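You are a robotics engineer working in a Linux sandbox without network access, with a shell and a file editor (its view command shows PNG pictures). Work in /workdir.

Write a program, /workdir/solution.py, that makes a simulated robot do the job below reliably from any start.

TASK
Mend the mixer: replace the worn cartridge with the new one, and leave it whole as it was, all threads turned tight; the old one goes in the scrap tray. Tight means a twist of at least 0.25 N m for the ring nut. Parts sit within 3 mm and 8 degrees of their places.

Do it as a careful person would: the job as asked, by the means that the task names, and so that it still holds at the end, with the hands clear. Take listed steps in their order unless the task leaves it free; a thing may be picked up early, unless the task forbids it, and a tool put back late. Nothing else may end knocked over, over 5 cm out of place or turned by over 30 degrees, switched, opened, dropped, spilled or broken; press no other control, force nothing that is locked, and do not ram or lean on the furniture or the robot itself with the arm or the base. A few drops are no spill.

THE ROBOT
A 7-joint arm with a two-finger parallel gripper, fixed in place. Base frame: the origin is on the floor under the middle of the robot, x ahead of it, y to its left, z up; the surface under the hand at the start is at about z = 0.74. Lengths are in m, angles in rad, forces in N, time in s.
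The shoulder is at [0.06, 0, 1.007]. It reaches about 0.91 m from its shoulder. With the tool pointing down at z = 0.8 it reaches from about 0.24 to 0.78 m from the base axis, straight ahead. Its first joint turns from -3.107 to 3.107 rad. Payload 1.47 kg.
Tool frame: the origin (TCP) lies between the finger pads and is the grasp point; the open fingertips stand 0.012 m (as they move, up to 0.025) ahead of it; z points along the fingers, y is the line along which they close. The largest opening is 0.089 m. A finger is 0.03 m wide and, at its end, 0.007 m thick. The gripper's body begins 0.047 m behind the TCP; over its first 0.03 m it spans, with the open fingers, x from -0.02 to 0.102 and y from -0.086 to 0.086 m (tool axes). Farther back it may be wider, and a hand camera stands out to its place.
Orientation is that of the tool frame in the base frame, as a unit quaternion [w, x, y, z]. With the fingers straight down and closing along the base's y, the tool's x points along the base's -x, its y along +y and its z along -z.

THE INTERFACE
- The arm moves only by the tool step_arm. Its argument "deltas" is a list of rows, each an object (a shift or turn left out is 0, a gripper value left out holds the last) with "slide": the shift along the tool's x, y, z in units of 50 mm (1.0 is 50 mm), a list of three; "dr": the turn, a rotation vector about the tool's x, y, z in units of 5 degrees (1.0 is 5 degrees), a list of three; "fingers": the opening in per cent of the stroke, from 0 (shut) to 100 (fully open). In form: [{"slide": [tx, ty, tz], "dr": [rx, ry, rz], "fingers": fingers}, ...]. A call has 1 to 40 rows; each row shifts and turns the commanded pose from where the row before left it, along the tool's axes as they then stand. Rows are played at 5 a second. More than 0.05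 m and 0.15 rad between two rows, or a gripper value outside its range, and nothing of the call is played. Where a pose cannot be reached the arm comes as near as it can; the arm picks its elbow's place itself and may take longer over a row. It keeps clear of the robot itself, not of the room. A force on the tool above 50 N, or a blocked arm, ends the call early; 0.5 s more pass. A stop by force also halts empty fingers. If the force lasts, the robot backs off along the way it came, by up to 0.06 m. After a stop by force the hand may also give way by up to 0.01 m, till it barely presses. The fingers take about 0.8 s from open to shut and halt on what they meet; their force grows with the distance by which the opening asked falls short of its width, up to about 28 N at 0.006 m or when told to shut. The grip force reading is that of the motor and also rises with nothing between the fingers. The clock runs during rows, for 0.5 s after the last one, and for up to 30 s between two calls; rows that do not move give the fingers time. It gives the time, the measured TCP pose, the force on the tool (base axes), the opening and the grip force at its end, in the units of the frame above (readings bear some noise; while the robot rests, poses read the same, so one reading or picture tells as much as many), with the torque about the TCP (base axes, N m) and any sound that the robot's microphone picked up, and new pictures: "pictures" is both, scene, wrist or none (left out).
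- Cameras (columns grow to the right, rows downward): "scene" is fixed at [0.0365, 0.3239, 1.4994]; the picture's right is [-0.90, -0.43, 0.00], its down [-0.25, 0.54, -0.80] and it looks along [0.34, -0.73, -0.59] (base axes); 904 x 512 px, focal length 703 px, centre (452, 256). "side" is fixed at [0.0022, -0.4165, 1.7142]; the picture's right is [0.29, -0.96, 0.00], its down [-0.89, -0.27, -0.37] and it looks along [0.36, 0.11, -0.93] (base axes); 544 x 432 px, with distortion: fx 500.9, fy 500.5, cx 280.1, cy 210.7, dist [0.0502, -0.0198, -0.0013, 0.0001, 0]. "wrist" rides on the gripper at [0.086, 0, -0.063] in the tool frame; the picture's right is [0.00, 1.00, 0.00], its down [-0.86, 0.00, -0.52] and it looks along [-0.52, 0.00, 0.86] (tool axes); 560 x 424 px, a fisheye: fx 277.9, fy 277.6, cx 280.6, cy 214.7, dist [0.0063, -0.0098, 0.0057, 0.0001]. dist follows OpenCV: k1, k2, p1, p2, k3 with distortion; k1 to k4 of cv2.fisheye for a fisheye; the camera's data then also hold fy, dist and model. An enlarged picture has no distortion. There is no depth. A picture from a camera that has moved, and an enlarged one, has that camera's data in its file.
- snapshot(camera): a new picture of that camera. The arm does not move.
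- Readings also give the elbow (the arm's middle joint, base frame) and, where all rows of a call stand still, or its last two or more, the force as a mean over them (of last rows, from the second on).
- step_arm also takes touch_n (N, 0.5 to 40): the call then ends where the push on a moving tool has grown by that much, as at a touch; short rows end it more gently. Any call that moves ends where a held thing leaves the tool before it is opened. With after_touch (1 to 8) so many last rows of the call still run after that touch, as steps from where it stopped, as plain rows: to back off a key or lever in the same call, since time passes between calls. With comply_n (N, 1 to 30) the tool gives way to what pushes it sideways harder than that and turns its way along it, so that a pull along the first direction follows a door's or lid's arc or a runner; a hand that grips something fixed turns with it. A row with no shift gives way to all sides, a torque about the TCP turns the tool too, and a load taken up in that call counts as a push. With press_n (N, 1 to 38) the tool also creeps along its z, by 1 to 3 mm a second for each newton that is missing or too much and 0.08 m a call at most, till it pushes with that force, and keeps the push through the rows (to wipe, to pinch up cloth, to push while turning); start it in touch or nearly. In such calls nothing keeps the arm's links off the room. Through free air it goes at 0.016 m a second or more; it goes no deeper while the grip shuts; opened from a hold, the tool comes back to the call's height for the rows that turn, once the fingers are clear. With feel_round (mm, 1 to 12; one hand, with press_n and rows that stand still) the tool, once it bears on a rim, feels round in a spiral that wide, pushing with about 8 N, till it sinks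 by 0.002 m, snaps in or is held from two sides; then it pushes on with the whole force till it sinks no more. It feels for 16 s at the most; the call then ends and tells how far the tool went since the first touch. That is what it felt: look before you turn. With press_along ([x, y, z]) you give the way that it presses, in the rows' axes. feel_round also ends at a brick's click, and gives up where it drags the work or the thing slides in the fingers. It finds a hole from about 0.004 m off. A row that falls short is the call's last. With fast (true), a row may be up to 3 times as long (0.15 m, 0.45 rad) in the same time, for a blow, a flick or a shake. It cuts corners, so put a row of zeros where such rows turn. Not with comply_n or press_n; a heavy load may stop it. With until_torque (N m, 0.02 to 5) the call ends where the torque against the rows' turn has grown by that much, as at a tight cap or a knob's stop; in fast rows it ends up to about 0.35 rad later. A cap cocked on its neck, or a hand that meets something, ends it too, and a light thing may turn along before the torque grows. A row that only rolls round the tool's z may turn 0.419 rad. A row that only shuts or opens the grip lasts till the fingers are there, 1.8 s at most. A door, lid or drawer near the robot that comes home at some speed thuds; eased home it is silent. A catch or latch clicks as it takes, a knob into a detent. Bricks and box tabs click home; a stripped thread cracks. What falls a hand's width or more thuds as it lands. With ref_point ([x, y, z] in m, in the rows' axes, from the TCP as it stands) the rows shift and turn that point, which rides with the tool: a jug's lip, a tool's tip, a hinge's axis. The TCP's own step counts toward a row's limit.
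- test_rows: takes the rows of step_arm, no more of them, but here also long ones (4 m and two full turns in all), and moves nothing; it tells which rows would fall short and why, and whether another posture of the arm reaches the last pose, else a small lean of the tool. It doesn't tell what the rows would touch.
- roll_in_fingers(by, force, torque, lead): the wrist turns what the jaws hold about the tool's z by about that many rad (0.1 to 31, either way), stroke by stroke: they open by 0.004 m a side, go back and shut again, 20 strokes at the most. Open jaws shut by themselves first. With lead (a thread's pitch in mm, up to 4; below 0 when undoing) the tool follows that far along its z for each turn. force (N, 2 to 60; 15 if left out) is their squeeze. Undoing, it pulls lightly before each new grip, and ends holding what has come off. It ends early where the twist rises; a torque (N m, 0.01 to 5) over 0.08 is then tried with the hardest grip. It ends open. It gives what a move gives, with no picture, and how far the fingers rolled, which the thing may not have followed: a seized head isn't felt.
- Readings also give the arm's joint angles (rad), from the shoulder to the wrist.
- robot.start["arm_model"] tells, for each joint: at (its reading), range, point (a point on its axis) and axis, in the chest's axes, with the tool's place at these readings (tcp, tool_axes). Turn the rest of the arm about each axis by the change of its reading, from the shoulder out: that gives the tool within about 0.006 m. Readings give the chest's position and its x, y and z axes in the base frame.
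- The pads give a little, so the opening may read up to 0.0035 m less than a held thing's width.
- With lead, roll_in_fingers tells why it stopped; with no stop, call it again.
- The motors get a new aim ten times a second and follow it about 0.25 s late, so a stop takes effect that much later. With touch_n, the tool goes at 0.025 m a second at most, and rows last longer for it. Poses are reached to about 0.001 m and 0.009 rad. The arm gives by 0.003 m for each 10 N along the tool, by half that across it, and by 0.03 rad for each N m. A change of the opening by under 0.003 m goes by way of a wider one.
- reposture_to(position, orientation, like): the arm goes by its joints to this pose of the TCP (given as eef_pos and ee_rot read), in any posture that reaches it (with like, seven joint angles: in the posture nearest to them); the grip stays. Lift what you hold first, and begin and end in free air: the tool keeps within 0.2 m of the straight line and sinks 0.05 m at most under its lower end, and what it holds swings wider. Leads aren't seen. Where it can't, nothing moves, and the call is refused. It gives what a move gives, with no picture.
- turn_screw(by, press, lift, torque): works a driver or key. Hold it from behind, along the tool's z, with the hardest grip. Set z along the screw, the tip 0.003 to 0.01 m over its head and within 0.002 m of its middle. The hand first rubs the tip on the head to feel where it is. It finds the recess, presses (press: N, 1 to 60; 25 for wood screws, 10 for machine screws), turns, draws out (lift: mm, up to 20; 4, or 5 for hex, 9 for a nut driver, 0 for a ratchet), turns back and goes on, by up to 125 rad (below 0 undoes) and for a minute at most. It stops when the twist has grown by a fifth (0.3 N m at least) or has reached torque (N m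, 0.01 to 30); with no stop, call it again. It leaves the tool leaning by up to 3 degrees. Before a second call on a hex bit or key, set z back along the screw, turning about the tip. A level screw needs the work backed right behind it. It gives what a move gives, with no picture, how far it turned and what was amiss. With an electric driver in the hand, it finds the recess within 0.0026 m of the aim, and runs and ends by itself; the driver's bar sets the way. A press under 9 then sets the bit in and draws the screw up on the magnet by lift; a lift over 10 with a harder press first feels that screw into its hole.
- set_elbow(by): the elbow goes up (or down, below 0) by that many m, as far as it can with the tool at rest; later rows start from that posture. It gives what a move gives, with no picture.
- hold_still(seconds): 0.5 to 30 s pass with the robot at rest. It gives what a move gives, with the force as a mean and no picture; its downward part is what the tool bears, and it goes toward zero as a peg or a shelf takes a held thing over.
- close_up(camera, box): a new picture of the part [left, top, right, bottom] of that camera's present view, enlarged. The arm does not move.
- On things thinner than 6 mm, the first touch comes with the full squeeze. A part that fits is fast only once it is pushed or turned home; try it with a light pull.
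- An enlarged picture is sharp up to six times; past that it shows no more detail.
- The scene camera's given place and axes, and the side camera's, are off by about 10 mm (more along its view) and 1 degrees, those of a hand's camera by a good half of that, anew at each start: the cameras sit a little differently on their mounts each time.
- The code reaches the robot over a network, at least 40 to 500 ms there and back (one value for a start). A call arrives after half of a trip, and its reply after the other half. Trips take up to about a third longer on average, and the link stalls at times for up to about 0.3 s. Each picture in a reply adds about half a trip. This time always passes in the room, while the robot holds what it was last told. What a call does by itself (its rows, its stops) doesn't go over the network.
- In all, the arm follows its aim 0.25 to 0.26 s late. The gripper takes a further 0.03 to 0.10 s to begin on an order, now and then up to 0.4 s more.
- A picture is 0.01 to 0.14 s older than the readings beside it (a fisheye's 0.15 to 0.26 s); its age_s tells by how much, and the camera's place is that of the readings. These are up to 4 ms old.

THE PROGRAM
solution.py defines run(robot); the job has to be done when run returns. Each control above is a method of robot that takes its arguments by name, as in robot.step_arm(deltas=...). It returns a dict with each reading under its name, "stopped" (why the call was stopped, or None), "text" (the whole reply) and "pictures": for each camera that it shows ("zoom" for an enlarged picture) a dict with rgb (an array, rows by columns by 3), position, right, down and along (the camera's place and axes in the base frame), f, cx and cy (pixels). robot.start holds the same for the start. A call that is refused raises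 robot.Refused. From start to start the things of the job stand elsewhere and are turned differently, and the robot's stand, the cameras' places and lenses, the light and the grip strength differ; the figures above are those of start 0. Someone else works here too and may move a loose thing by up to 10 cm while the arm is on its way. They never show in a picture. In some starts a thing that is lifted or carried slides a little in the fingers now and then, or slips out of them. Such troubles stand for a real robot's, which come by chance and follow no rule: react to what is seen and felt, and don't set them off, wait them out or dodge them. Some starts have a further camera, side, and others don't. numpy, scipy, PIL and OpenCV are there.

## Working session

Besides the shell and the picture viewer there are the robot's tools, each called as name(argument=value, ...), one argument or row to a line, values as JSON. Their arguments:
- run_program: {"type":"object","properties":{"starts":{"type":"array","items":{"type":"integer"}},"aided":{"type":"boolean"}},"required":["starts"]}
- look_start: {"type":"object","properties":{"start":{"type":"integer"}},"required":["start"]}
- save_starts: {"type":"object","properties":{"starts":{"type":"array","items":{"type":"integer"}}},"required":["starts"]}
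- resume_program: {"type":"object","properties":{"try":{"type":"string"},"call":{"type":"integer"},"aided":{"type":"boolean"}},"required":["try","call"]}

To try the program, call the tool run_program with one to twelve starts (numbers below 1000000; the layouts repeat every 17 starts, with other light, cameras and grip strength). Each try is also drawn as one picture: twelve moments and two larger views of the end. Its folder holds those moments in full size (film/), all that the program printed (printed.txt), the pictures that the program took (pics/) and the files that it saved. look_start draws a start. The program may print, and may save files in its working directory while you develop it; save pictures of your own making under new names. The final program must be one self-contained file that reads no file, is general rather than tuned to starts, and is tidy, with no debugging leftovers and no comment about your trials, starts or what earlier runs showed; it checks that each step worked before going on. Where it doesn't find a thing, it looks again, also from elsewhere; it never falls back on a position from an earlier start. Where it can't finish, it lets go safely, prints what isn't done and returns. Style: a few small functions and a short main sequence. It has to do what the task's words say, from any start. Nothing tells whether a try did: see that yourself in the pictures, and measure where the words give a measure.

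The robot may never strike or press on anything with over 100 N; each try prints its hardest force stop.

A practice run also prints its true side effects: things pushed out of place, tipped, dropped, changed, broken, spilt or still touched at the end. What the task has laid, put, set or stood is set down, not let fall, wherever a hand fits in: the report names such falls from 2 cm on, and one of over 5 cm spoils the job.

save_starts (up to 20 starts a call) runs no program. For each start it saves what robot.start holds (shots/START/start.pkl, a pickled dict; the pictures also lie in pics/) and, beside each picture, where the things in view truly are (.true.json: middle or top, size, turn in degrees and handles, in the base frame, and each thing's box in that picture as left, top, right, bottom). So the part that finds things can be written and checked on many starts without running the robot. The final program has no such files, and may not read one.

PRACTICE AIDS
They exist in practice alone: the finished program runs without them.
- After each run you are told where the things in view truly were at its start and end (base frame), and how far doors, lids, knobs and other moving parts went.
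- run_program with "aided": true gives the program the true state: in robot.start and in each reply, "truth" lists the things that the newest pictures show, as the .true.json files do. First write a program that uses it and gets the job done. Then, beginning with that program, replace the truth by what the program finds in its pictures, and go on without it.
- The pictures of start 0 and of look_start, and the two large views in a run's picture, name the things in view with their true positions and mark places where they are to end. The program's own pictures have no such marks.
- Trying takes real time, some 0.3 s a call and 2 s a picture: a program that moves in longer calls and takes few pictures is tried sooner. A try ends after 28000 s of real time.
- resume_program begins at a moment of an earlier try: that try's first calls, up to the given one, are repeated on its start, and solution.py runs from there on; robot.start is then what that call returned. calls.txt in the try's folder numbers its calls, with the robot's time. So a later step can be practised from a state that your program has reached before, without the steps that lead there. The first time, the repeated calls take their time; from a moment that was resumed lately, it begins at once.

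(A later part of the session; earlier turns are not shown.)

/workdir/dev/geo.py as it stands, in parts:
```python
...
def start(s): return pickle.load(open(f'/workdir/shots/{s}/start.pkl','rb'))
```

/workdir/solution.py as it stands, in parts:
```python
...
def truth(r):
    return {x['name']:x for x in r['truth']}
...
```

resume_program(
  try="009_start2",
  call=38,
  aided=true,
)

```text
start 2: the program ran to its end; ended at 293 s after 290 calls; force stops 0; side effects: mx nut is still touched; picture: runs/013_start2/film.png
truly, at the start (base frame, m): new cartridge middle [0.302, -0.25, 0.777], turned 65.0 degrees; dome cover middle [0.435, -0.265, 0.843], turned -90.0 degrees; mixer handle middle [0.435, -0.301, 0.878], turned -90.0 degrees; scrap top [0.323, -0.363, 0.744], turned 12.0 degrees; scrap tray middle [0.323, -0.363, 0.754], turned 12.0 degrees; carrier handle middle [0.265, -0.027, 0.828], turned -90.0 degrees; tap leaflet middle [0.697, -0.307, 0.873], turned -90.0 degrees
truly, at the end (base frame, m): new cartridge middle [0.302, -0.25, 0.777], turned 65.0 degrees; ring nut middle [0.435, -0.265, 0.837], turned -102.0 degrees; dome cover middle [0.419, -0.129, 0.754], turned -96.0 degrees; mixer handle middle [0.516, -0.156, 0.758], turned -89.0 degrees; worn cartridge middle [0.435, -0.265, 0.84], turned -91.0 degrees; scrap top [0.323, -0.363, 0.744], turned 12.0 degrees; scrap tray middle [0.323, -0.363, 0.754], turned 12.0 degrees; tap leaflet middle [0.697, -0.307, 0.873], turned -90.0 degrees; yellow hood middle [0.435, -0.005, 0.763], turned -90.0 degrees; pink hood middle [0.355, -0.005, 0.763], turned -90.0 degrees; green hood middle [0.52, -0.005, 0.763], turned -90.0 degrees; carrier handle middle [0.265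, -0.027, 0.828], turned -90.0 degrees; vent insert middle [0.265, 0.043, 0.749], turned -90.0 degrees; green collar middle [0.36, 0.11, 0.749], turned -90.0 degrees; vent insert middle [0.265, 0.109, 0.749], turned -90.0 degrees
475 mean 0.26 [0.14, 0.15, 0.27, 0.07, 0.41, 0.34, 0.48, 0.2]
tool -136.0 nut -100 open 0.0475 mean 0.41 [0.37, 0.39, 0.51, 0.23, 0.34, 0.43, 0.57, 0.48]
tool -133.9 nut -100 open 0.0472 mean -0.11 [0.09, 0.2, -0.1, 0.09, -0.31, -0.25, -0.38, -0.23]
tool -129.8 nut -97 open 0.0473 mean -0.31 [-0.52, -0.31, -0.34, -0.24, -0.36, -0.18, -0.33, -0.21]
tool -125.6 nut -93 open 0.0473 mean -0.19 [-0.41, -0.24, -0.2, -0.15, -0.18, -0.21, -0.11, 0.0]
tool -121.4 nut -89 open 0.0473 mean -0.11 [-0.22, -0.2, -0.19, 0.02, -0.18, 0.11, -0.07, -0.12]
tool -117.3 nut -84 open 0.0473 mean -0.04 [-0.01, -0.08, -0.11, -0.1, -0.07, 0.12, -0.05, -0.05]
tool -113.3 nut -80 open 0.0473 mean -0.03 [-0.08, -0.06, -0.08, 0.0, -0.05, 0.02, 0.05, 0.0]
tool -109.4 nut -76 open 0.0472 mean 0.01 [-0.04, 0.05, 0.05, -0.04, -0.02, 0.01, 0.03, 0.06]
tool -105.3 nut -71 open 0.0475 mean 0.02 [-0.02, 0.02, 0.01, -0.02, 0.04, 0.03, 0.0, 0.08]
tool -101.3 nut -67 open 0.0475 mean -0.03 [-0.05, -0.05, -0.03, -0.07, 0.05, -0.01, -0.05, -0.02]
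tool -97.3 nut -63 open 0.0472 mean 0.02 [-0.09, 0.03, 0.02, 0.05, 0.06, 0.03, 0.05, 0.01]
tool -93.3 nut -59 open 0.0471 mean -0.01 [0.0, 0.01, 0.01, -0.05, 0.03, -0.04, -0.05, 0.01]
tool -97.1 nut -63 open 0.0471 mean 0.02 [-0.04, 0.02, 0.06, 0.05, 0.07, -0.08, 0.01, 0.05]
tool -101.0 nut -67 open 0.0471 mean -0.00 [0.01, 0.04, -0.03, 0.04, 0.01, 0.0, -0.05, -0.05]
tool -105.0 nut -71 open 0.0478 mean 0.02 [0.03, -0.03, -0.02, 0.05, 0.02, 0.01, 0.05, 0.05]
tool -109.1 nut -75 open 0.0478 mean -0.01 [0.02, 0.0, 0.03, -0.04, -0.01, -0.03, -0.01, -0.03]
tool -113.1 nut -79 open 0.0470 mean -0.03 [-0.03, -0.04, -0.03, -0.02, -0.01, -0.01, -0.02, -0.05]
tool -117.2 nut -83 open 0.0478 mean 0.02 [0.06, 0.03, -0.06, 0.01, 0.05, 0.05, -0.01, 0.0]
tool -120.8 nut -87 open 0.0478 mean 0.06 [0.07, -0.02, 0.08, 0.03, 0.11, 0.06, 0.12, 0.06]
tool -124.6 nut -91 open 0.0478 mean 0.11 [0.12, 0.11, 0.09, 0.13, 0.11, 0.15, 0.16, 0.04]
tool -128.6 nut -94 open 0.0478 mean 0.12 [0.13, 0.1, 0.11, 0.07, 0.17, 0.14, 0.19, 0.09]
tool -132.4 nut -98 open 0.0478 mean 0.30 [0.25, 0.11, 0.22, 0.3, 0.36, 0.36, 0.46, 0.31]
tool -136.3 nut -100 open 0.0478 mean 0.36 [0.49, 0.25, 0.41, 0.34, 0.48, 0.41, 0.36, 0.17]
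tool -140.0 nut -101 open 0.0480 mean 0.44 [0.5, 0.35, 0.46, 0.3, 0.47, 0.44, 0.54, 0.44]
tool -144.3 nut -102 open 0.0485 mean 0.39 [0.45, 0.39, 0.41, 0.37, 0.45, 0.26, 0.44, 0.38]
tool -148.4 nut -102 open 0.0485 mean 0.28 [0.43, 0.33, 0.43, 0.2, 0.33, 0.13, 0.31, 0.11]
```

```bash
cd /workdir/runs/013_start2; head -16 printed.txt | cut -c1-150
```

```text
step_  t57 [0.4349, -0.2643, 0.8549] yaw-109.0 tilt [-0.4 -0. ] F [-1.1, 0.3, -0.2] T [0.01, -0.01, 0.0] o 0.067 0.1 j7 1.29 
step_  t59 [0.4353, -0.2643, 0.855] yaw-109.1 tilt [-0.3 -0.2] F [0.05, 0.01, 0.61] T [0.11, 0.17, 0.08] o 0.0484 27.8 j7 1.292 
tool -112.6 nut -93 open 0.0484 mean 0.15 [0.17, 0.17, 0.17, 0.07, 0.19, 0.1, 0.21, 0.09]
tool -116.5 nut -96 open 0.0484 mean 0.23 [0.29, 0.1, 0.29, 0.06, 0.24, 0.22, 0.35, 0.26]
tool -120.4 nut -97 open 0.0484 mean 0.27 [0.36, 0.18, 0.34, 0.27, 0.39, 0.16, 0.32, 0.15]
tool -124.5 nut -98 open 0.0479 mean 0.24 [0.28, 0.15, 0.3, 0.17, 0.29, 0.22, 0.27, 0.27]
tool -128.8 nut -98 open 0.0477 mean 0.08 [0.18, 0.06, 0.1, -0.03, 0.12, -0.04, 0.16, 0.11]
tool -132.4 nut -98 open 0.0475 mean 0.26 [0.14, 0.15, 0.27, 0.07, 0.41, 0.34, 0.48, 0.2]
tool -136.0 nut -100 open 0.0475 mean 0.41 [0.37, 0.39, 0.51, 0.23, 0.34, 0.43, 0.57, 0.48]
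tool -133.9 nut -100 open 0.0472 mean -0.11 [0.09, 0.2, -0.1, 0.09, -0.31, -0.25, -0.38, -0.23]
tool -129.8 nut -97 open 0.0473 mean -0.31 [-0.52, -0.31, -0.34, -0.24, -0.36, -0.18, -0.33, -0.21]
tool -125.6 nut -93 open 0.0473 mean -0.19 [-0.41, -0.24, -0.2, -0.15, -0.18, -0.21, -0.11, 0.0]
tool -121.4 nut -89 open 0.0473 mean -0.11 [-0.22, -0.2, -0.19, 0.02, -0.18, 0.11, -0.07, -0.12]
tool -117.3 nut -84 open 0.0473 mean -0.04 [-0.01, -0.08, -0.11, -0.1, -0.07, 0.12, -0.05, -0.05]
tool -113.3 nut -80 open 0.0473 mean -0.03 [-0.08, -0.06, -0.08, 0.0, -0.05, 0.02, 0.05, 0.0]
tool -109.4 nut -76 open 0.0472 mean 0.01 [-0.04, 0.05, 0.05, -0.04, -0.02, 0.01, 0.03, 0.06]
```

```bash
cd /workdir; cat > dev/aided.py <<'E'
import json
import numpy as np, cv2
from scipy.spatial.transform import Rotation as Rot
np.set_printoptions(precision=4,suppress=True,linewidth=200)
UP=np.array([0,0,1.])
def wrap(a): return (a+np.pi)%(2*np.pi)-np.pi
def Rz(a): return Rot.from_rotvec([0,0,a]).as_matrix()
def down(yaw): return Rz(yaw)@np.diag([1,-1,-1.])
def heading(a): return np.array([np.cos(a),np.sin(a),0])
def yaw_of(R): return np.arctan2(R[1,0]+R[0,1],R[0,0]-R[1,1])
def tip(o): return np.sqrt(0.055**2-(o/2-0.009)**2)-0.030
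def az(p): return np.arctan2(p[1],p[0]-0.06)
def ceiling(p):
    r=np.hypot(p[0]-0.06,p[1])-0.076
    return 0.76+np.sqrt(max(0.644**2-r*r,0))
def project(pic,P):
    d=np.asarray(P,float)-pic['position']
    x,y,z=d@np.array(pic['right']),d@np.array(pic['down']),d@np.array(pic['along'])
    k=pic['dist']
    r=np.hypot(x,y)+1e-12; th=np.arctan2(r,z)
    s=th*(1+k[0]*th**2+k[1]*th**4+k[2]*th**6+k[3]*th**8)/r
    return np.stack([pic['cx']+pic['f']*x*s,pic['cy']+pic['fy']*y*s],-1)
class Arm:
    def __init__(s,robot):
        s.robot=robot; s.r=robot.start; s.aim=(s.pos,s.rot); s.truth={}; s.note(s.r); s.n=0
        w=robot.start['pictures']['wrist']; s.lens=w
        s.mount=(s.rot.T@(w['position']-s.pos),s.rot.T@np.array([w['right'],w['down'],w['along']]).T)
    def note(s,r):
        for t in r.get('truth') or []: s.truth[t['name']]=t
    @property
    def pos(s): return np.array(s.r['eef_pos'])
    @property
    def rot(s): return Rot.from_quat(np.roll(s.r['ee_rot'],-1)).as_matrix()
    @property
    def roll(s): return s.r['joint angles'][6]
    def call(s,name,**k):
        s.r=r=getattr(s.robot,name)(**k); s.note(r); s.n+=1
        print('  #%d'%s.n,name[:4],[a for a in k if a not in('deltas',)] or '','t%.0f'%r['t'],r['eef_pos'],'y%.1f'%np.degrees(yaw_of(s.rot)),np.round(np.degrees(s.rot[:2,2]),1),'F',r.get('mean force',r['force']),'T',r['torque'][2],'o',r['opening'],r['finger_force'],'j',r['joint angles'][2],r['joint angles'][6],r.get('heard',''),(r['stopped'] or '')[:60])
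        return r
    def play(s,rows,**k):
        for i in range(0,len(rows),40):
            if s.call('step_arm',deltas=rows[i:i+40],**k)['stopped']: break
        g=1 if s.r['stopped'] or 'press_n' in k else 0.5
        p,R=s.aim
        s.aim=(p+g*(s.pos-p),R@Rot.from_rotvec(g*Rot.from_matrix(R.T@s.rot).as_rotvec()).as_matrix())
        return not s.r['stopped']
    def move(s,pos,rot=None,step=0.03,opening=None,rest=0,**k):
        p0,R0=s.aim; pos=np.array(pos,float); rot=down(yaw_of(R0)) if rot is None else rot
        y0,y1=yaw_of(R0),yaw_of(rot)
        end=s.roll+wrap(az(pos)-az(p0))
        turn=end-wrap(end-wrap(y1-y0))
        l0,l1=(Rot.from_matrix(R@down(y).T).as_rotvec() for R,y in((R0,y0),(rot,y1)))
        n=int(np.ceil(max(np.linalg.norm(pos-p0)/step,(abs(turn)+np.linalg.norm(l1-l0))/0.135,1)))
        rows=[];p,R=p0,R0
        for t in np.arange(1,n+1)/n:
            q=p0+t*(pos-p0); q[2]=min(q[2],max(ceiling(q),0.8))
            Q=Rot.from_rotvec(l0+t*(l1-l0)).as_matrix()@down(y0+t*turn)
            d=R.T@(q-p); m=int(np.ceil(np.linalg.norm(d)/0.049)) or 1
            for _ in range(m-1): rows.append({'slide':(d/m/0.05).tolist()})
            rows.append({'slide':(d/m/0.05).tolist(),'dr':(Rot.from_matrix(R.T@Q).as_rotvec(degrees=True)/5).tolist()})
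            p,R=q,Q
        if opening is not None: rows[0]['fingers']=min(100,opening/0.000889)
        s.aim=(p,R)
        return s.play(rows+[{}]*rest,**k)
    def settle(s,pos,rot,**k):
        s.move(pos,rot,**k)
        for _ in range(3):
            if np.linalg.norm((s.pos-pos)[:2])<0.0006: break
            s.move(pos,rot)
    def rise(s,z,**k): return s.move([*s.aim[0][:2],z],s.aim[1],**k)
    def fingers(s,o): s.play([{'fingers':min(100,o/0.000889)},{},{}]); return s.r['opening']
    def spin(s,ang,dz=0,rate=0.4,rest=0,**k):
        n=int(np.ceil(abs(ang)/rate))
        s.aim=(s.aim[0]+[0,0,dz],s.aim[1]@Rz(ang))
        return s.play([{'slide':[0,0,-dz/n/0.05],'dr':[0,0,np.degrees(ang/n)/5]}]*n+[{}]*rest,**k)
    def tell(s,tag,r):
        s.note(r); s.n+=1
        print('PIC',json.dumps({'tag':tag,'n':s.n,'pos':s.r['eef_pos'],'quat':s.r['ee_rot'],'open':s.r['opening'],'truth':{n:t for n,t in s.truth.items() if any(w in n for w in('cartridge','dome','mixer','nut','scrap','leaflet'))}}))
    def look(s,tag,cam='wrist'):
        s.tell(tag,s.robot.snapshot(camera=cam))
    def zoom(s,tag,P,radius):
        C=s.rot@s.mount[1]
        cam=dict(s.lens,position=s.pos+s.rot@s.mount[0],right=C[:,0],down=C[:,1],along=C[:,2])
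        u,v=project(cam,P); h=int(np.clip(cam['f']*radius/np.linalg.norm(P-cam['position']),45,160))
        u=int(np.clip(u,h,560-h)); v=int(np.clip(v,h,424-h))
        s.tell(tag,s.robot.close_up(camera='wrist',box=[u-h,v-h,u+h,v+h]))
PARTS={'mixer handle':(0.038,0.004,0.120,0.035),'dome cover':(0.0545,0.003,0.088,0.029),'ring nut':(0.048,0.003,0.089,0.017),'worn cartridge':(0.009,0.059,0.063,0.075),'new cartridge':(0.009,0.059,0.063,0.075)}
HI=0.95
def where(a,name):
    t=a.truth[name]; yaw=np.radians(t['yaw']); p=np.array([*t['centre'][:2],t['foot_top_z'][0]])
    if 'handle' in name: p-=0.036*heading(yaw)
    return p,yaw,t['tilt']
def inhand(a,name,tag):
    a.zoom(tag+' '+name,a.pos-UP*(0.045 if 'cart' in name else 0.01),0.05)
    p,yaw,tilt=where(a,name)
    print('HELD',tag,name,np.round(a.rot.T@(p-a.pos)*1000,1),'yaw %.0f'%np.degrees(wrap(yaw-yaw_of(a.rot))),'tilt',tilt,'open',a.r['opening'])
class Lost(Exception): pass
def fetch(a,name,M,Y):
    w,hold,seat,h=PARTS[name]
    for i in range(4):
        a.rise(HI)
        p,yaw,tilt=where(a,name)
        a.move([*(p-0.06*heading(Y))[:2],HI],down(Y),opening=w+0.024,rest=1); a.look('search '+name)
        p,yaw,tilt=where(a,name)
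        if tilt>10: print('FALLEN',name,a.truth[name]); raise Lost()
        n=4 if 'cart' in name else 1 if 'handle' in name else 12
        opts=[yaw+k*2*np.pi/n for k in range(n)] if n!=12 else [Y]
        on=np.linalg.norm((p-M)[:2])<0.01
        want=Y if on or n!=4 else np.arctan2(*(M-0.1*heading(Y+np.pi/2)-p)[1::-1])
        opts=[y for y in opts if abs(wrap(az(p)-y))<2.8]
        ty=min(opts,key=lambda y:abs(wrap(y-want)))
        z=p[2]+hold+tip(w)
        a.move([*p[:2],HI],down(ty))
        a.move([*p[:2],z+0.055],down(ty),rest=1); a.zoom('hover '+name,p+UP*h*0.7,0.06 if 'handle' in name else 0.04)
        if np.linalg.norm((where(a,name)[0]-p)[:2])>0.003: print('MOVED',name,p,where(a,name)); continue
        a.move([*p[:2],z+0.02],down(ty))
        a.move([*p[:2],z],down(ty),step=0.005,touch_n=8)
        a.fingers(0); off=a.pos[2]-p[2]; dy=wrap(ty-yaw)
        inhand(a,name,'gripped')
        ok=a.rise(z+0.012,step=0.003) and a.rise(z+0.05,step=0.01) and a.rise(HI,rest=1)
        if abs(a.r['opening']-w)<0.003:
            inhand(a,name,'lifted'); return off,dy
        a.fingers(w+0.024); a.rise(HI); a.look('lost '+name)
        print('LOST',name,'from',p,'now',a.truth[name])
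    raise Lost()
def put(a,name,p,yaw,off):
    w=PARTS[name][0]
    a.move([*p[:2],HI],down(yaw),rest=1); inhand(a,name,'carried')
    if abs(a.r['opening']-w)>0.003: a.look('lost '+name); print('LOSTCARRY',name,a.truth[name]); raise Lost()
    a.move(p+UP*(off+0.015),down(yaw))
    a.move(p+UP*(off-0.005),down(yaw),step=0.002,touch_n=5)
    inhand(a,name,'down')
    a.fingers(w+0.02); a.rise(a.pos[2]+0.055,step=0.02,rest=1); a.zoom('left '+name,p+UP*0.02,0.05)
def fit(a,name,M,yaw,off,rim,press):
    w,hold,seat,h=PARTS[name]
    a.move([*M[:2],HI],down(yaw),rest=1); inhand(a,name,'carried')
    if abs(a.r['opening']-w)>0.003: a.look('lost '+name); print('LOSTCARRY',name,a.truth[name]); raise Lost()
    a.settle(M+UP*(rim+off+0.006),down(yaw))
    a.move(M+UP*(seat+off-0.004),down(yaw),step=0.002,touch_n=6)
    print('FIT',name,'gap %.1f'%((a.pos[2]-M[2]-seat-off)*1000),a.r.get('heard'))
    a.play([{}]*6,press_n=press); inhand(a,name,'pressed')
    print('FIT',name,'gap %.1f'%((a.pos[2]-M[2]-seat-off)*1000),a.r.get('heard'),a.truth[name]['foot_top_z'])
def leave(a,name,M):
    w,hold,seat,h=PARTS[name]
    a.fingers(w+0.02); a.rise(a.pos[2]+0.055,step=0.02,rest=1); a.zoom('fitted '+name,M+UP*(seat+h),0.05)
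def run(robot):
    a=Arm(robot)
    try: job(a)
    except Lost: a.look('end','scene')
def job(a):
    M,Y,_=where(a,'dome cover'); M[2]=0.74
    U,V=heading(Y),heading(Y+np.pi/2)
    inward=-heading(az(M))
    a.move(M+0.09*inward+UP*0.31,down(Y),rest=1); a.look('first')
    print('JOINTS',a.r['joint angles'])
    for k,(j,lean,z) in enumerate(((2.4,0,0.23),(0.8,0,0.22),(0,0.35,0.22),(-0.8,0,0.25),(-1.6,0.35,0.22),(-2.4,0,0.22))):
        R=Rot.from_rotvec(lean*np.cross(UP,inward)).as_matrix()@down(az(M)-j)
        a.move(M+0.015*inward+UP*z,R,rest=2); a.zoom('calib',M+UP*0.10,0.075)
    for p in (M-0.14*V-0.10*U,M-0.14*V+0.03*U):
        a.move(p+UP*0.29,down(Y),rest=2); a.look('survey')
    obs=[where(a,'new cartridge')[0],np.array(a.truth['scrap']['top'])]
    spots=[M+u*U+v*V for u,v in((-0.145,0.045),(-0.13,-0.055),(-0.05,-0.13),(-0.12,-0.15),(0.03,-0.17),(0.12,-0.12),(0.05,-0.1),(0.13,-0.18))]
    spots=[p for p in spots if min(np.linalg.norm((p-o)[:2]) for o in obs)>0.095]
    def yaw_at(p):
        return Y-np.pi/2 if abs(wrap(az(p)-Y+np.pi/2))<2.8 else Y-np.pi/2+0.5
    off,dy=fetch(a,'mixer handle',M,Y); put(a,'mixer handle',spots[0],Y+0.3,off)
    off,dy=fetch(a,'dome cover',M,Y); put(a,'dome cover',spots[1],Y-0.6,off)
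    a.rise(HI); a.move([*M[:2],HI],down(az(M)-2.8),opening=0.068,rest=1); a.zoom('bare nut',M+UP*0.1,0.04)
    z=0.855
    for i in range(4):
        if i: a.fingers(0.068); a.spin(2.8-a.roll)
        a.settle([*M[:2],z],down(yaw_of(a.rot))); a.fingers(0)
        a.spin(-5.6,dz=0.0015*5.6/6.283,rate=0.3); z+=0.0015*5.6/6.283
    off=0.026; inhand(a,'ring nut','gripped')
    a.rise(z+0.012,step=0.003) and a.rise(z+0.05,step=0.01) and a.rise(HI,rest=1)
    if abs(a.r['opening']-0.048)>0.003:
        a.fingers(0.07); a.rise(HI); a.look('lost nut'); print('LOST nut',a.truth['ring nut']); off,dy=fetch(a,'ring nut',M,Y)
    else: inhand(a,'ring nut','lifted')
    put(a,'ring nut',spots[2],Y,off)
    off,dy=fetch(a,'worn cartridge',M,Y)
    T=np.array(a.truth['scrap']['top']); T+=0.015*(inward-V)/1.4
    put(a,'worn cartridge',T,Y+np.pi/2+0.3,off)
    off,dy=fetch(a,'new cartridge',M,Y)
    ty=min((Y+dy,Y+dy+np.pi),key=lambda y:abs(wrap(az(M)-y)))
    fit(a,'new cartridge',M,ty,off,0.101,8); leave(a,'new cartridge',M)
    off,dy=fetch(a,'ring nut',M,Y)
    fit(a,'ring nut',M,az(M)+2.8,off,0.138,4)
    for i in range(6):
        ok=a.spin(5.6,rate=0.2,press_n=4,until_torque=0.25)
        if not ok: break
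        z=a.pos[2]; a.fingers(0.068); a.spin(-2.8-a.roll); a.settle([*M[:2],z],down(yaw_of(a.rot))); a.fingers(0)
    a.look('seated'); print('NUT seated',i,a.truth['ring nut'])
    a.fingers(0.068); a.spin(-2.0-a.roll); a.settle([*M[:2],0.855],down(yaw_of(a.rot))); a.fingers(0)
    for rate in (0.035,0.15,0.035):
        T=[]
        for k in range(16 if rate<0.1 else 1):
            a.spin(0.05 if rate<0.1 else 1.5,rate=rate); T.append(a.r['torque'][2])
        a.look('tight'); print('NUT',rate,a.truth['ring nut']['yaw'],T,a.r['finger_force'])
    leave(a,'ring nut',M)
    off,dy=fetch(a,'dome cover',M,Y); fit(a,'dome cover',M,Y,off,0.138,10); leave(a,'dome cover',M)
    off,dy=fetch(a,'mixer handle',M,Y); fit(a,'mixer handle',M,Y+dy,off,0.138,12); leave(a,'mixer handle',M)
    a.rise(0.99); print('DONE')
E
cp dev/aided.py solution.py
```

```text
(no output)
```

run_program(
  starts=[0,3],
  aided=true,
)

```text
start 0: the program ran to its end; ended at 425 s after 285 calls; force stops 0; side effects: none; picture: runs/014_start0/film.png
truly, at the start (base frame, m): new cartridge middle [0.248, -0.276, 0.777], turned 17.0 degrees; dome cover middle [0.435, -0.265, 0.843], turned -90.0 degrees; mixer handle middle [0.435, -0.301, 0.878], turned -90.0 degrees; scrap top [0.407, -0.417, 0.744], turned 114.0 degrees; carrier handle middle [0.265, -0.027, 0.828], turned -90.0 degrees; yellow hood middle [0.435, -0.005, 0.763], turned -90.0 degrees; green hood middle [0.52, -0.005, 0.763], turned -90.0 degrees; pink hood middle [0.355, -0.005, 0.763], turned -90.0 degrees; green collar middle [0.36, 0.11, 0.749], turned -90.0 degrees
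truly, at the end (base frame, m): new cartridge middle [0.435, -0.265, 0.84], turned -91.0 degrees; dome cover middle [0.435, -0.265, 0.843], turned -124.0 degrees; mixer handle middle [0.435, -0.301, 0.878], turned -90.0 degrees; worn cartridge middle [0.389, -0.411, 0.781], turned 18.0 degrees; scrap top [0.407, -0.417, 0.744], turned 114.0 degrees; tap leaflet middle [0.643, -0.273, 0.873], turned -88.0 degrees; scrap tray middle [0.407, -0.417, 0.754], turned 114.0 degrees; carrier handle middle [0.265, -0.027, 0.828], turned -90.0 degrees; yellow hood middle [0.435, -0.005, 0.763], turned -90.0 degrees; pink hood middle [0.355, -0.005, 0.763], turned -90.0 degrees; green hood middle [0.52, -0.005, 0.763], turned -90.0 degrees
t_top_z": [0.74, 0.768]}, "bottle leaflet": {"name": "bottle leaflet", "centre": [0.724, 0.195, 0.873], "size": [0.42, 0.193, 0.265], "yaw": -90.0, "tilt": 0, "foot_top_z": [0.74, 1.005]}, "ring nut": {"name": "ring nut", "centre": [0.435, -0.265, 0.837], "size": [0.048, 0.048, 0.017], "yaw": 90.0, "tilt": 0, "foot_top_z": [0.829, 0.846]}, "worn cartridge": {"name": "worn cartridge", "centre": [0.389, -0.411, 0.781], "size": [0.035, 0.035, 0.075], "yaw": 18.0, "tilt": 0, "foot_top_z": [0.744, 0.819]}}}
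HELD pressed mixer handle [ 0.4  0.1 27.3] yaw -0 tilt 0 open 0.0377
FIT mixer handle gap 0.0 None [0.86, 0.895]
  #282 step  t422 [0.4351, -0.2645, 0.8873] y-89.9 [0.1 0.1] F [-0.02, 0.17, 0.02] T -0.01 o 0.0582 0.1 j -0.414 0.925  
  #283 step  t423 [0.4355, -0.2667, 0.9383] y-89.9 [0.1 0.1] F [0.6, -0.1, 0.0] T -0.02 o 0.0582 0.1 j -0.414 0.949  
PIC {"tag": "fitted mixer handle", "n": 284, "pos": [0.4355, -0.2667, 0.9383], "quat": [-0.001, 0.708, -0.707, 0.0], "open": 0.0582, "truth": {"new cartridge": {"name": "new cartridge", "centre": [0.435, -0.265, 0.84], "size": [0.035, 0.035, 0.075], "yaw": -91.0, "tilt": 0, "foot_top_z": [0.803, 0.878]}, "dome cover": {"name": "dome cover", "centre": [0.435, -0.265, 0.843], "size": [0.055, 0.055, 0.029], "yaw": -124.0, "tilt": 0, "foot_top_z": [0.828, 0.857]}, "mixer handle": {"name": "mixer handle", "centre": [0.435, -0.301, 0.878], "size": [0.11, 0.038, 0.035], "yaw": -90.0, "tilt": 0, "foot_top_z": [0.86, 0.895]}, "scrap": {"name": "scrap", "top": [0.407, -0.417, 0.744], "size": [0.084, 0.104], "yaw": 114.0}, "tap leaflet": {"name": "tap leaflet", "centre": [0.643, -0.273, 0.873], "size": [0.42, 0.193, 0.265], "yaw": -88.0, "tilt": 0, "foot_top_z": [0.74, 1.005]}, "scrap tray": {"name": "scrap tray", "centre": [0.407, -0.417, 0.754], "size": [0.09, 0.11, 0.028], "yaw": 114.0, "tilt": 0, "foot_top_z": [0.74, 0.768]}, "bottle leaflet": {"name": "bottle leaflet", "centre": [0.724, 0.195, 0.873], "size": [0.42, 0.193, 0.265], "yaw": -90.0, "tilt": 0, "foot_top_z": [0.74, 1.005]}, "ring nut": {"name": "ring nut", "centre": [0.435, -0.265, 0.837], "size": [0.048, 0.048, 0.017], "yaw": 90.0, "tilt": 0, "foot_top_z": [0.829, 0.846]}, "worn cartridge": {"name": "worn cartridge", "centre": [0.389, -0.411, 0.781], "size": [0.035, 0.035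, 0.075], "yaw": 18.0, "tilt": 0, "foot_top_z": [0.744, 0.819]}}}
  #285 step  t425 [0.4363, -0.2678, 0.9883] y-89.8 [0.2 0. ] F [0.3, -0.7, 0.1] T -0.04 o 0.0582 0.1 j -0.408 0.963  
DONE

start 3: the program ran to its end; ended at 410 s after 283 calls; force stops 0; side effects: none; picture: runs/014_start3/film.png
truly, at the start (base frame, m): new cartridge middle [0.554, 0.483, 0.777], turned 91.0 degrees; dome cover middle [0.365, 0.585, 0.843], turned 0.0 degrees; mixer handle middle [0.401, 0.585, 0.878], turned 0.0 degrees; scrap top [0.36, 0.434, 0.744], turned -20.0 degrees; carrier handle middle [0.127, 0.415, 0.828], turned 0.0 degrees; scrap tray middle [0.36, 0.434, 0.754], turned -20.0 degrees
truly, at the end (base frame, m): new cartridge middle [0.365, 0.585, 0.84], turned 0.0 degrees; dome cover middle [0.366, 0.585, 0.844], turned -40.0 degrees; mixer handle middle [0.401, 0.585, 0.876], turned 0.0 degrees; worn cartridge middle [0.355, 0.413, 0.781], turned 108.0 degrees; scrap top [0.36, 0.434, 0.744], turned -20.0 degrees; scrap tray middle [0.36, 0.434, 0.754], turned -20.0 degrees; tap leaflet middle [0.385, 0.859, 0.873], turned 1.0 degrees; carrier handle middle [0.127, 0.415, 0.828], turned 0.0 degrees; yellow hood middle [0.105, 0.585, 0.763], turned 0.0 degrees; pink hood middle [0.105, 0.505, 0.763], turned 0.0 degrees; green hood middle [0.105, 0.67, 0.763], turned 0.0 degrees; vent insert middle [0.057, 0.415, 0.749], turned 0.0 degrees
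 0.265], "yaw": 1.0, "tilt": 0, "foot_top_z": [0.74, 1.005]}, "bottle leaflet": {"name": "bottle leaflet", "centre": [-0.095, 0.874, 0.873], "size": [0.42, 0.193, 0.265], "yaw": 0.0, "tilt": 0, "foot_top_z": [0.74, 1.005]}, "ring nut": {"name": "ring nut", "centre": [0.365, 0.585, 0.837], "size": [0.048, 0.048, 0.017], "yaw": 165.0, "tilt": 0, "foot_top_z": [0.829, 0.846]}, "worn cartridge": {"name": "worn cartridge", "centre": [0.355, 0.413, 0.781], "size": [0.035, 0.035, 0.075], "yaw": 108.0, "tilt": 0, "foot_top_z": [0.744, 0.819]}}}
HELD pressed mixer handle [ 0.6 -0.3 27.6] yaw 0 tilt 0 open 0.0375
FIT mixer handle gap -0.1 snap [0.86, 0.895]
  #280 step  t408 [0.3642, 0.5848, 0.8877] y0.0 [0.3 0. ] F [-0.21, -0.11, 0.14] T 0.03 o 0.0582 0.2 j 0.143 1.147 pop 
  #281 step  t409 [0.3637, 0.584, 0.9412] y0.0 [0.3 0. ] F [-0.2, -0.6, -0.1] T 0.03 o 0.0582 0.1 j 0.147 1.14  
PIC {"tag": "fitted mixer handle", "n": 282, "pos": [0.3637, 0.584, 0.9412], "quat": [0.0, 1.0, 0.0, 0.003], "open": 0.0582, "truth": {"new cartridge": {"name": "new cartridge", "centre": [0.365, 0.585, 0.84], "size": [0.035, 0.035, 0.075], "yaw": 0.0, "tilt": 0, "foot_top_z": [0.803, 0.878]}, "dome cover": {"name": "dome cover", "centre": [0.366, 0.585, 0.844], "size": [0.055, 0.055, 0.029], "yaw": -40.0, "tilt": 0, "foot_top_z": [0.829, 0.858]}, "mixer handle": {"name": "mixer handle", "centre": [0.401, 0.585, 0.876], "size": [0.11, 0.038, 0.035], "yaw": 0.0, "tilt": 3, "foot_top_z": [0.855, 0.896]}, "scrap": {"name": "scrap", "top": [0.36, 0.434, 0.744], "size": [0.084, 0.104], "yaw": -20.0}, "scrap tray": {"name": "scrap tray", "centre": [0.36, 0.434, 0.754], "size": [0.09, 0.11, 0.028], "yaw": -20.0, "tilt": 0, "foot_top_z": [0.74, 0.768]}, "tap leaflet": {"name": "tap leaflet", "centre": [0.385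, 0.859, 0.873], "size": [0.42, 0.193, 0.265], "yaw": 1.0, "tilt": 0, "foot_top_z": [0.74, 1.005]}, "bottle leaflet": {"name": "bottle leaflet", "centre": [-0.095, 0.874, 0.873], "size": [0.42, 0.193, 0.265], "yaw": 0.0, "tilt": 0, "foot_top_z": [0.74, 1.005]}, "ring nut": {"name": "ring nut", "centre": [0.365, 0.585, 0.837], "size": [0.048, 0.048, 0.017], "yaw": 165.0, "tilt": 0, "foot_top_z": [0.829, 0.846]}, "worn cartridge": {"name": "worn cartridge", "centre": [0.355, 0.413, 0.781], "size": [0.035, 0.035, 0.075], "yaw": 108.0, "tilt": 0, "foot_top_z": [0.744, 0.819]}}}
  #283 step  t410 [0.3649, 0.5841, 0.9884] y0.0 [0.3 0.1] F [0.0, -0.4, 0.6] T 0.0 o 0.0582 0.0 j 0.145 1.134  
DONE
```

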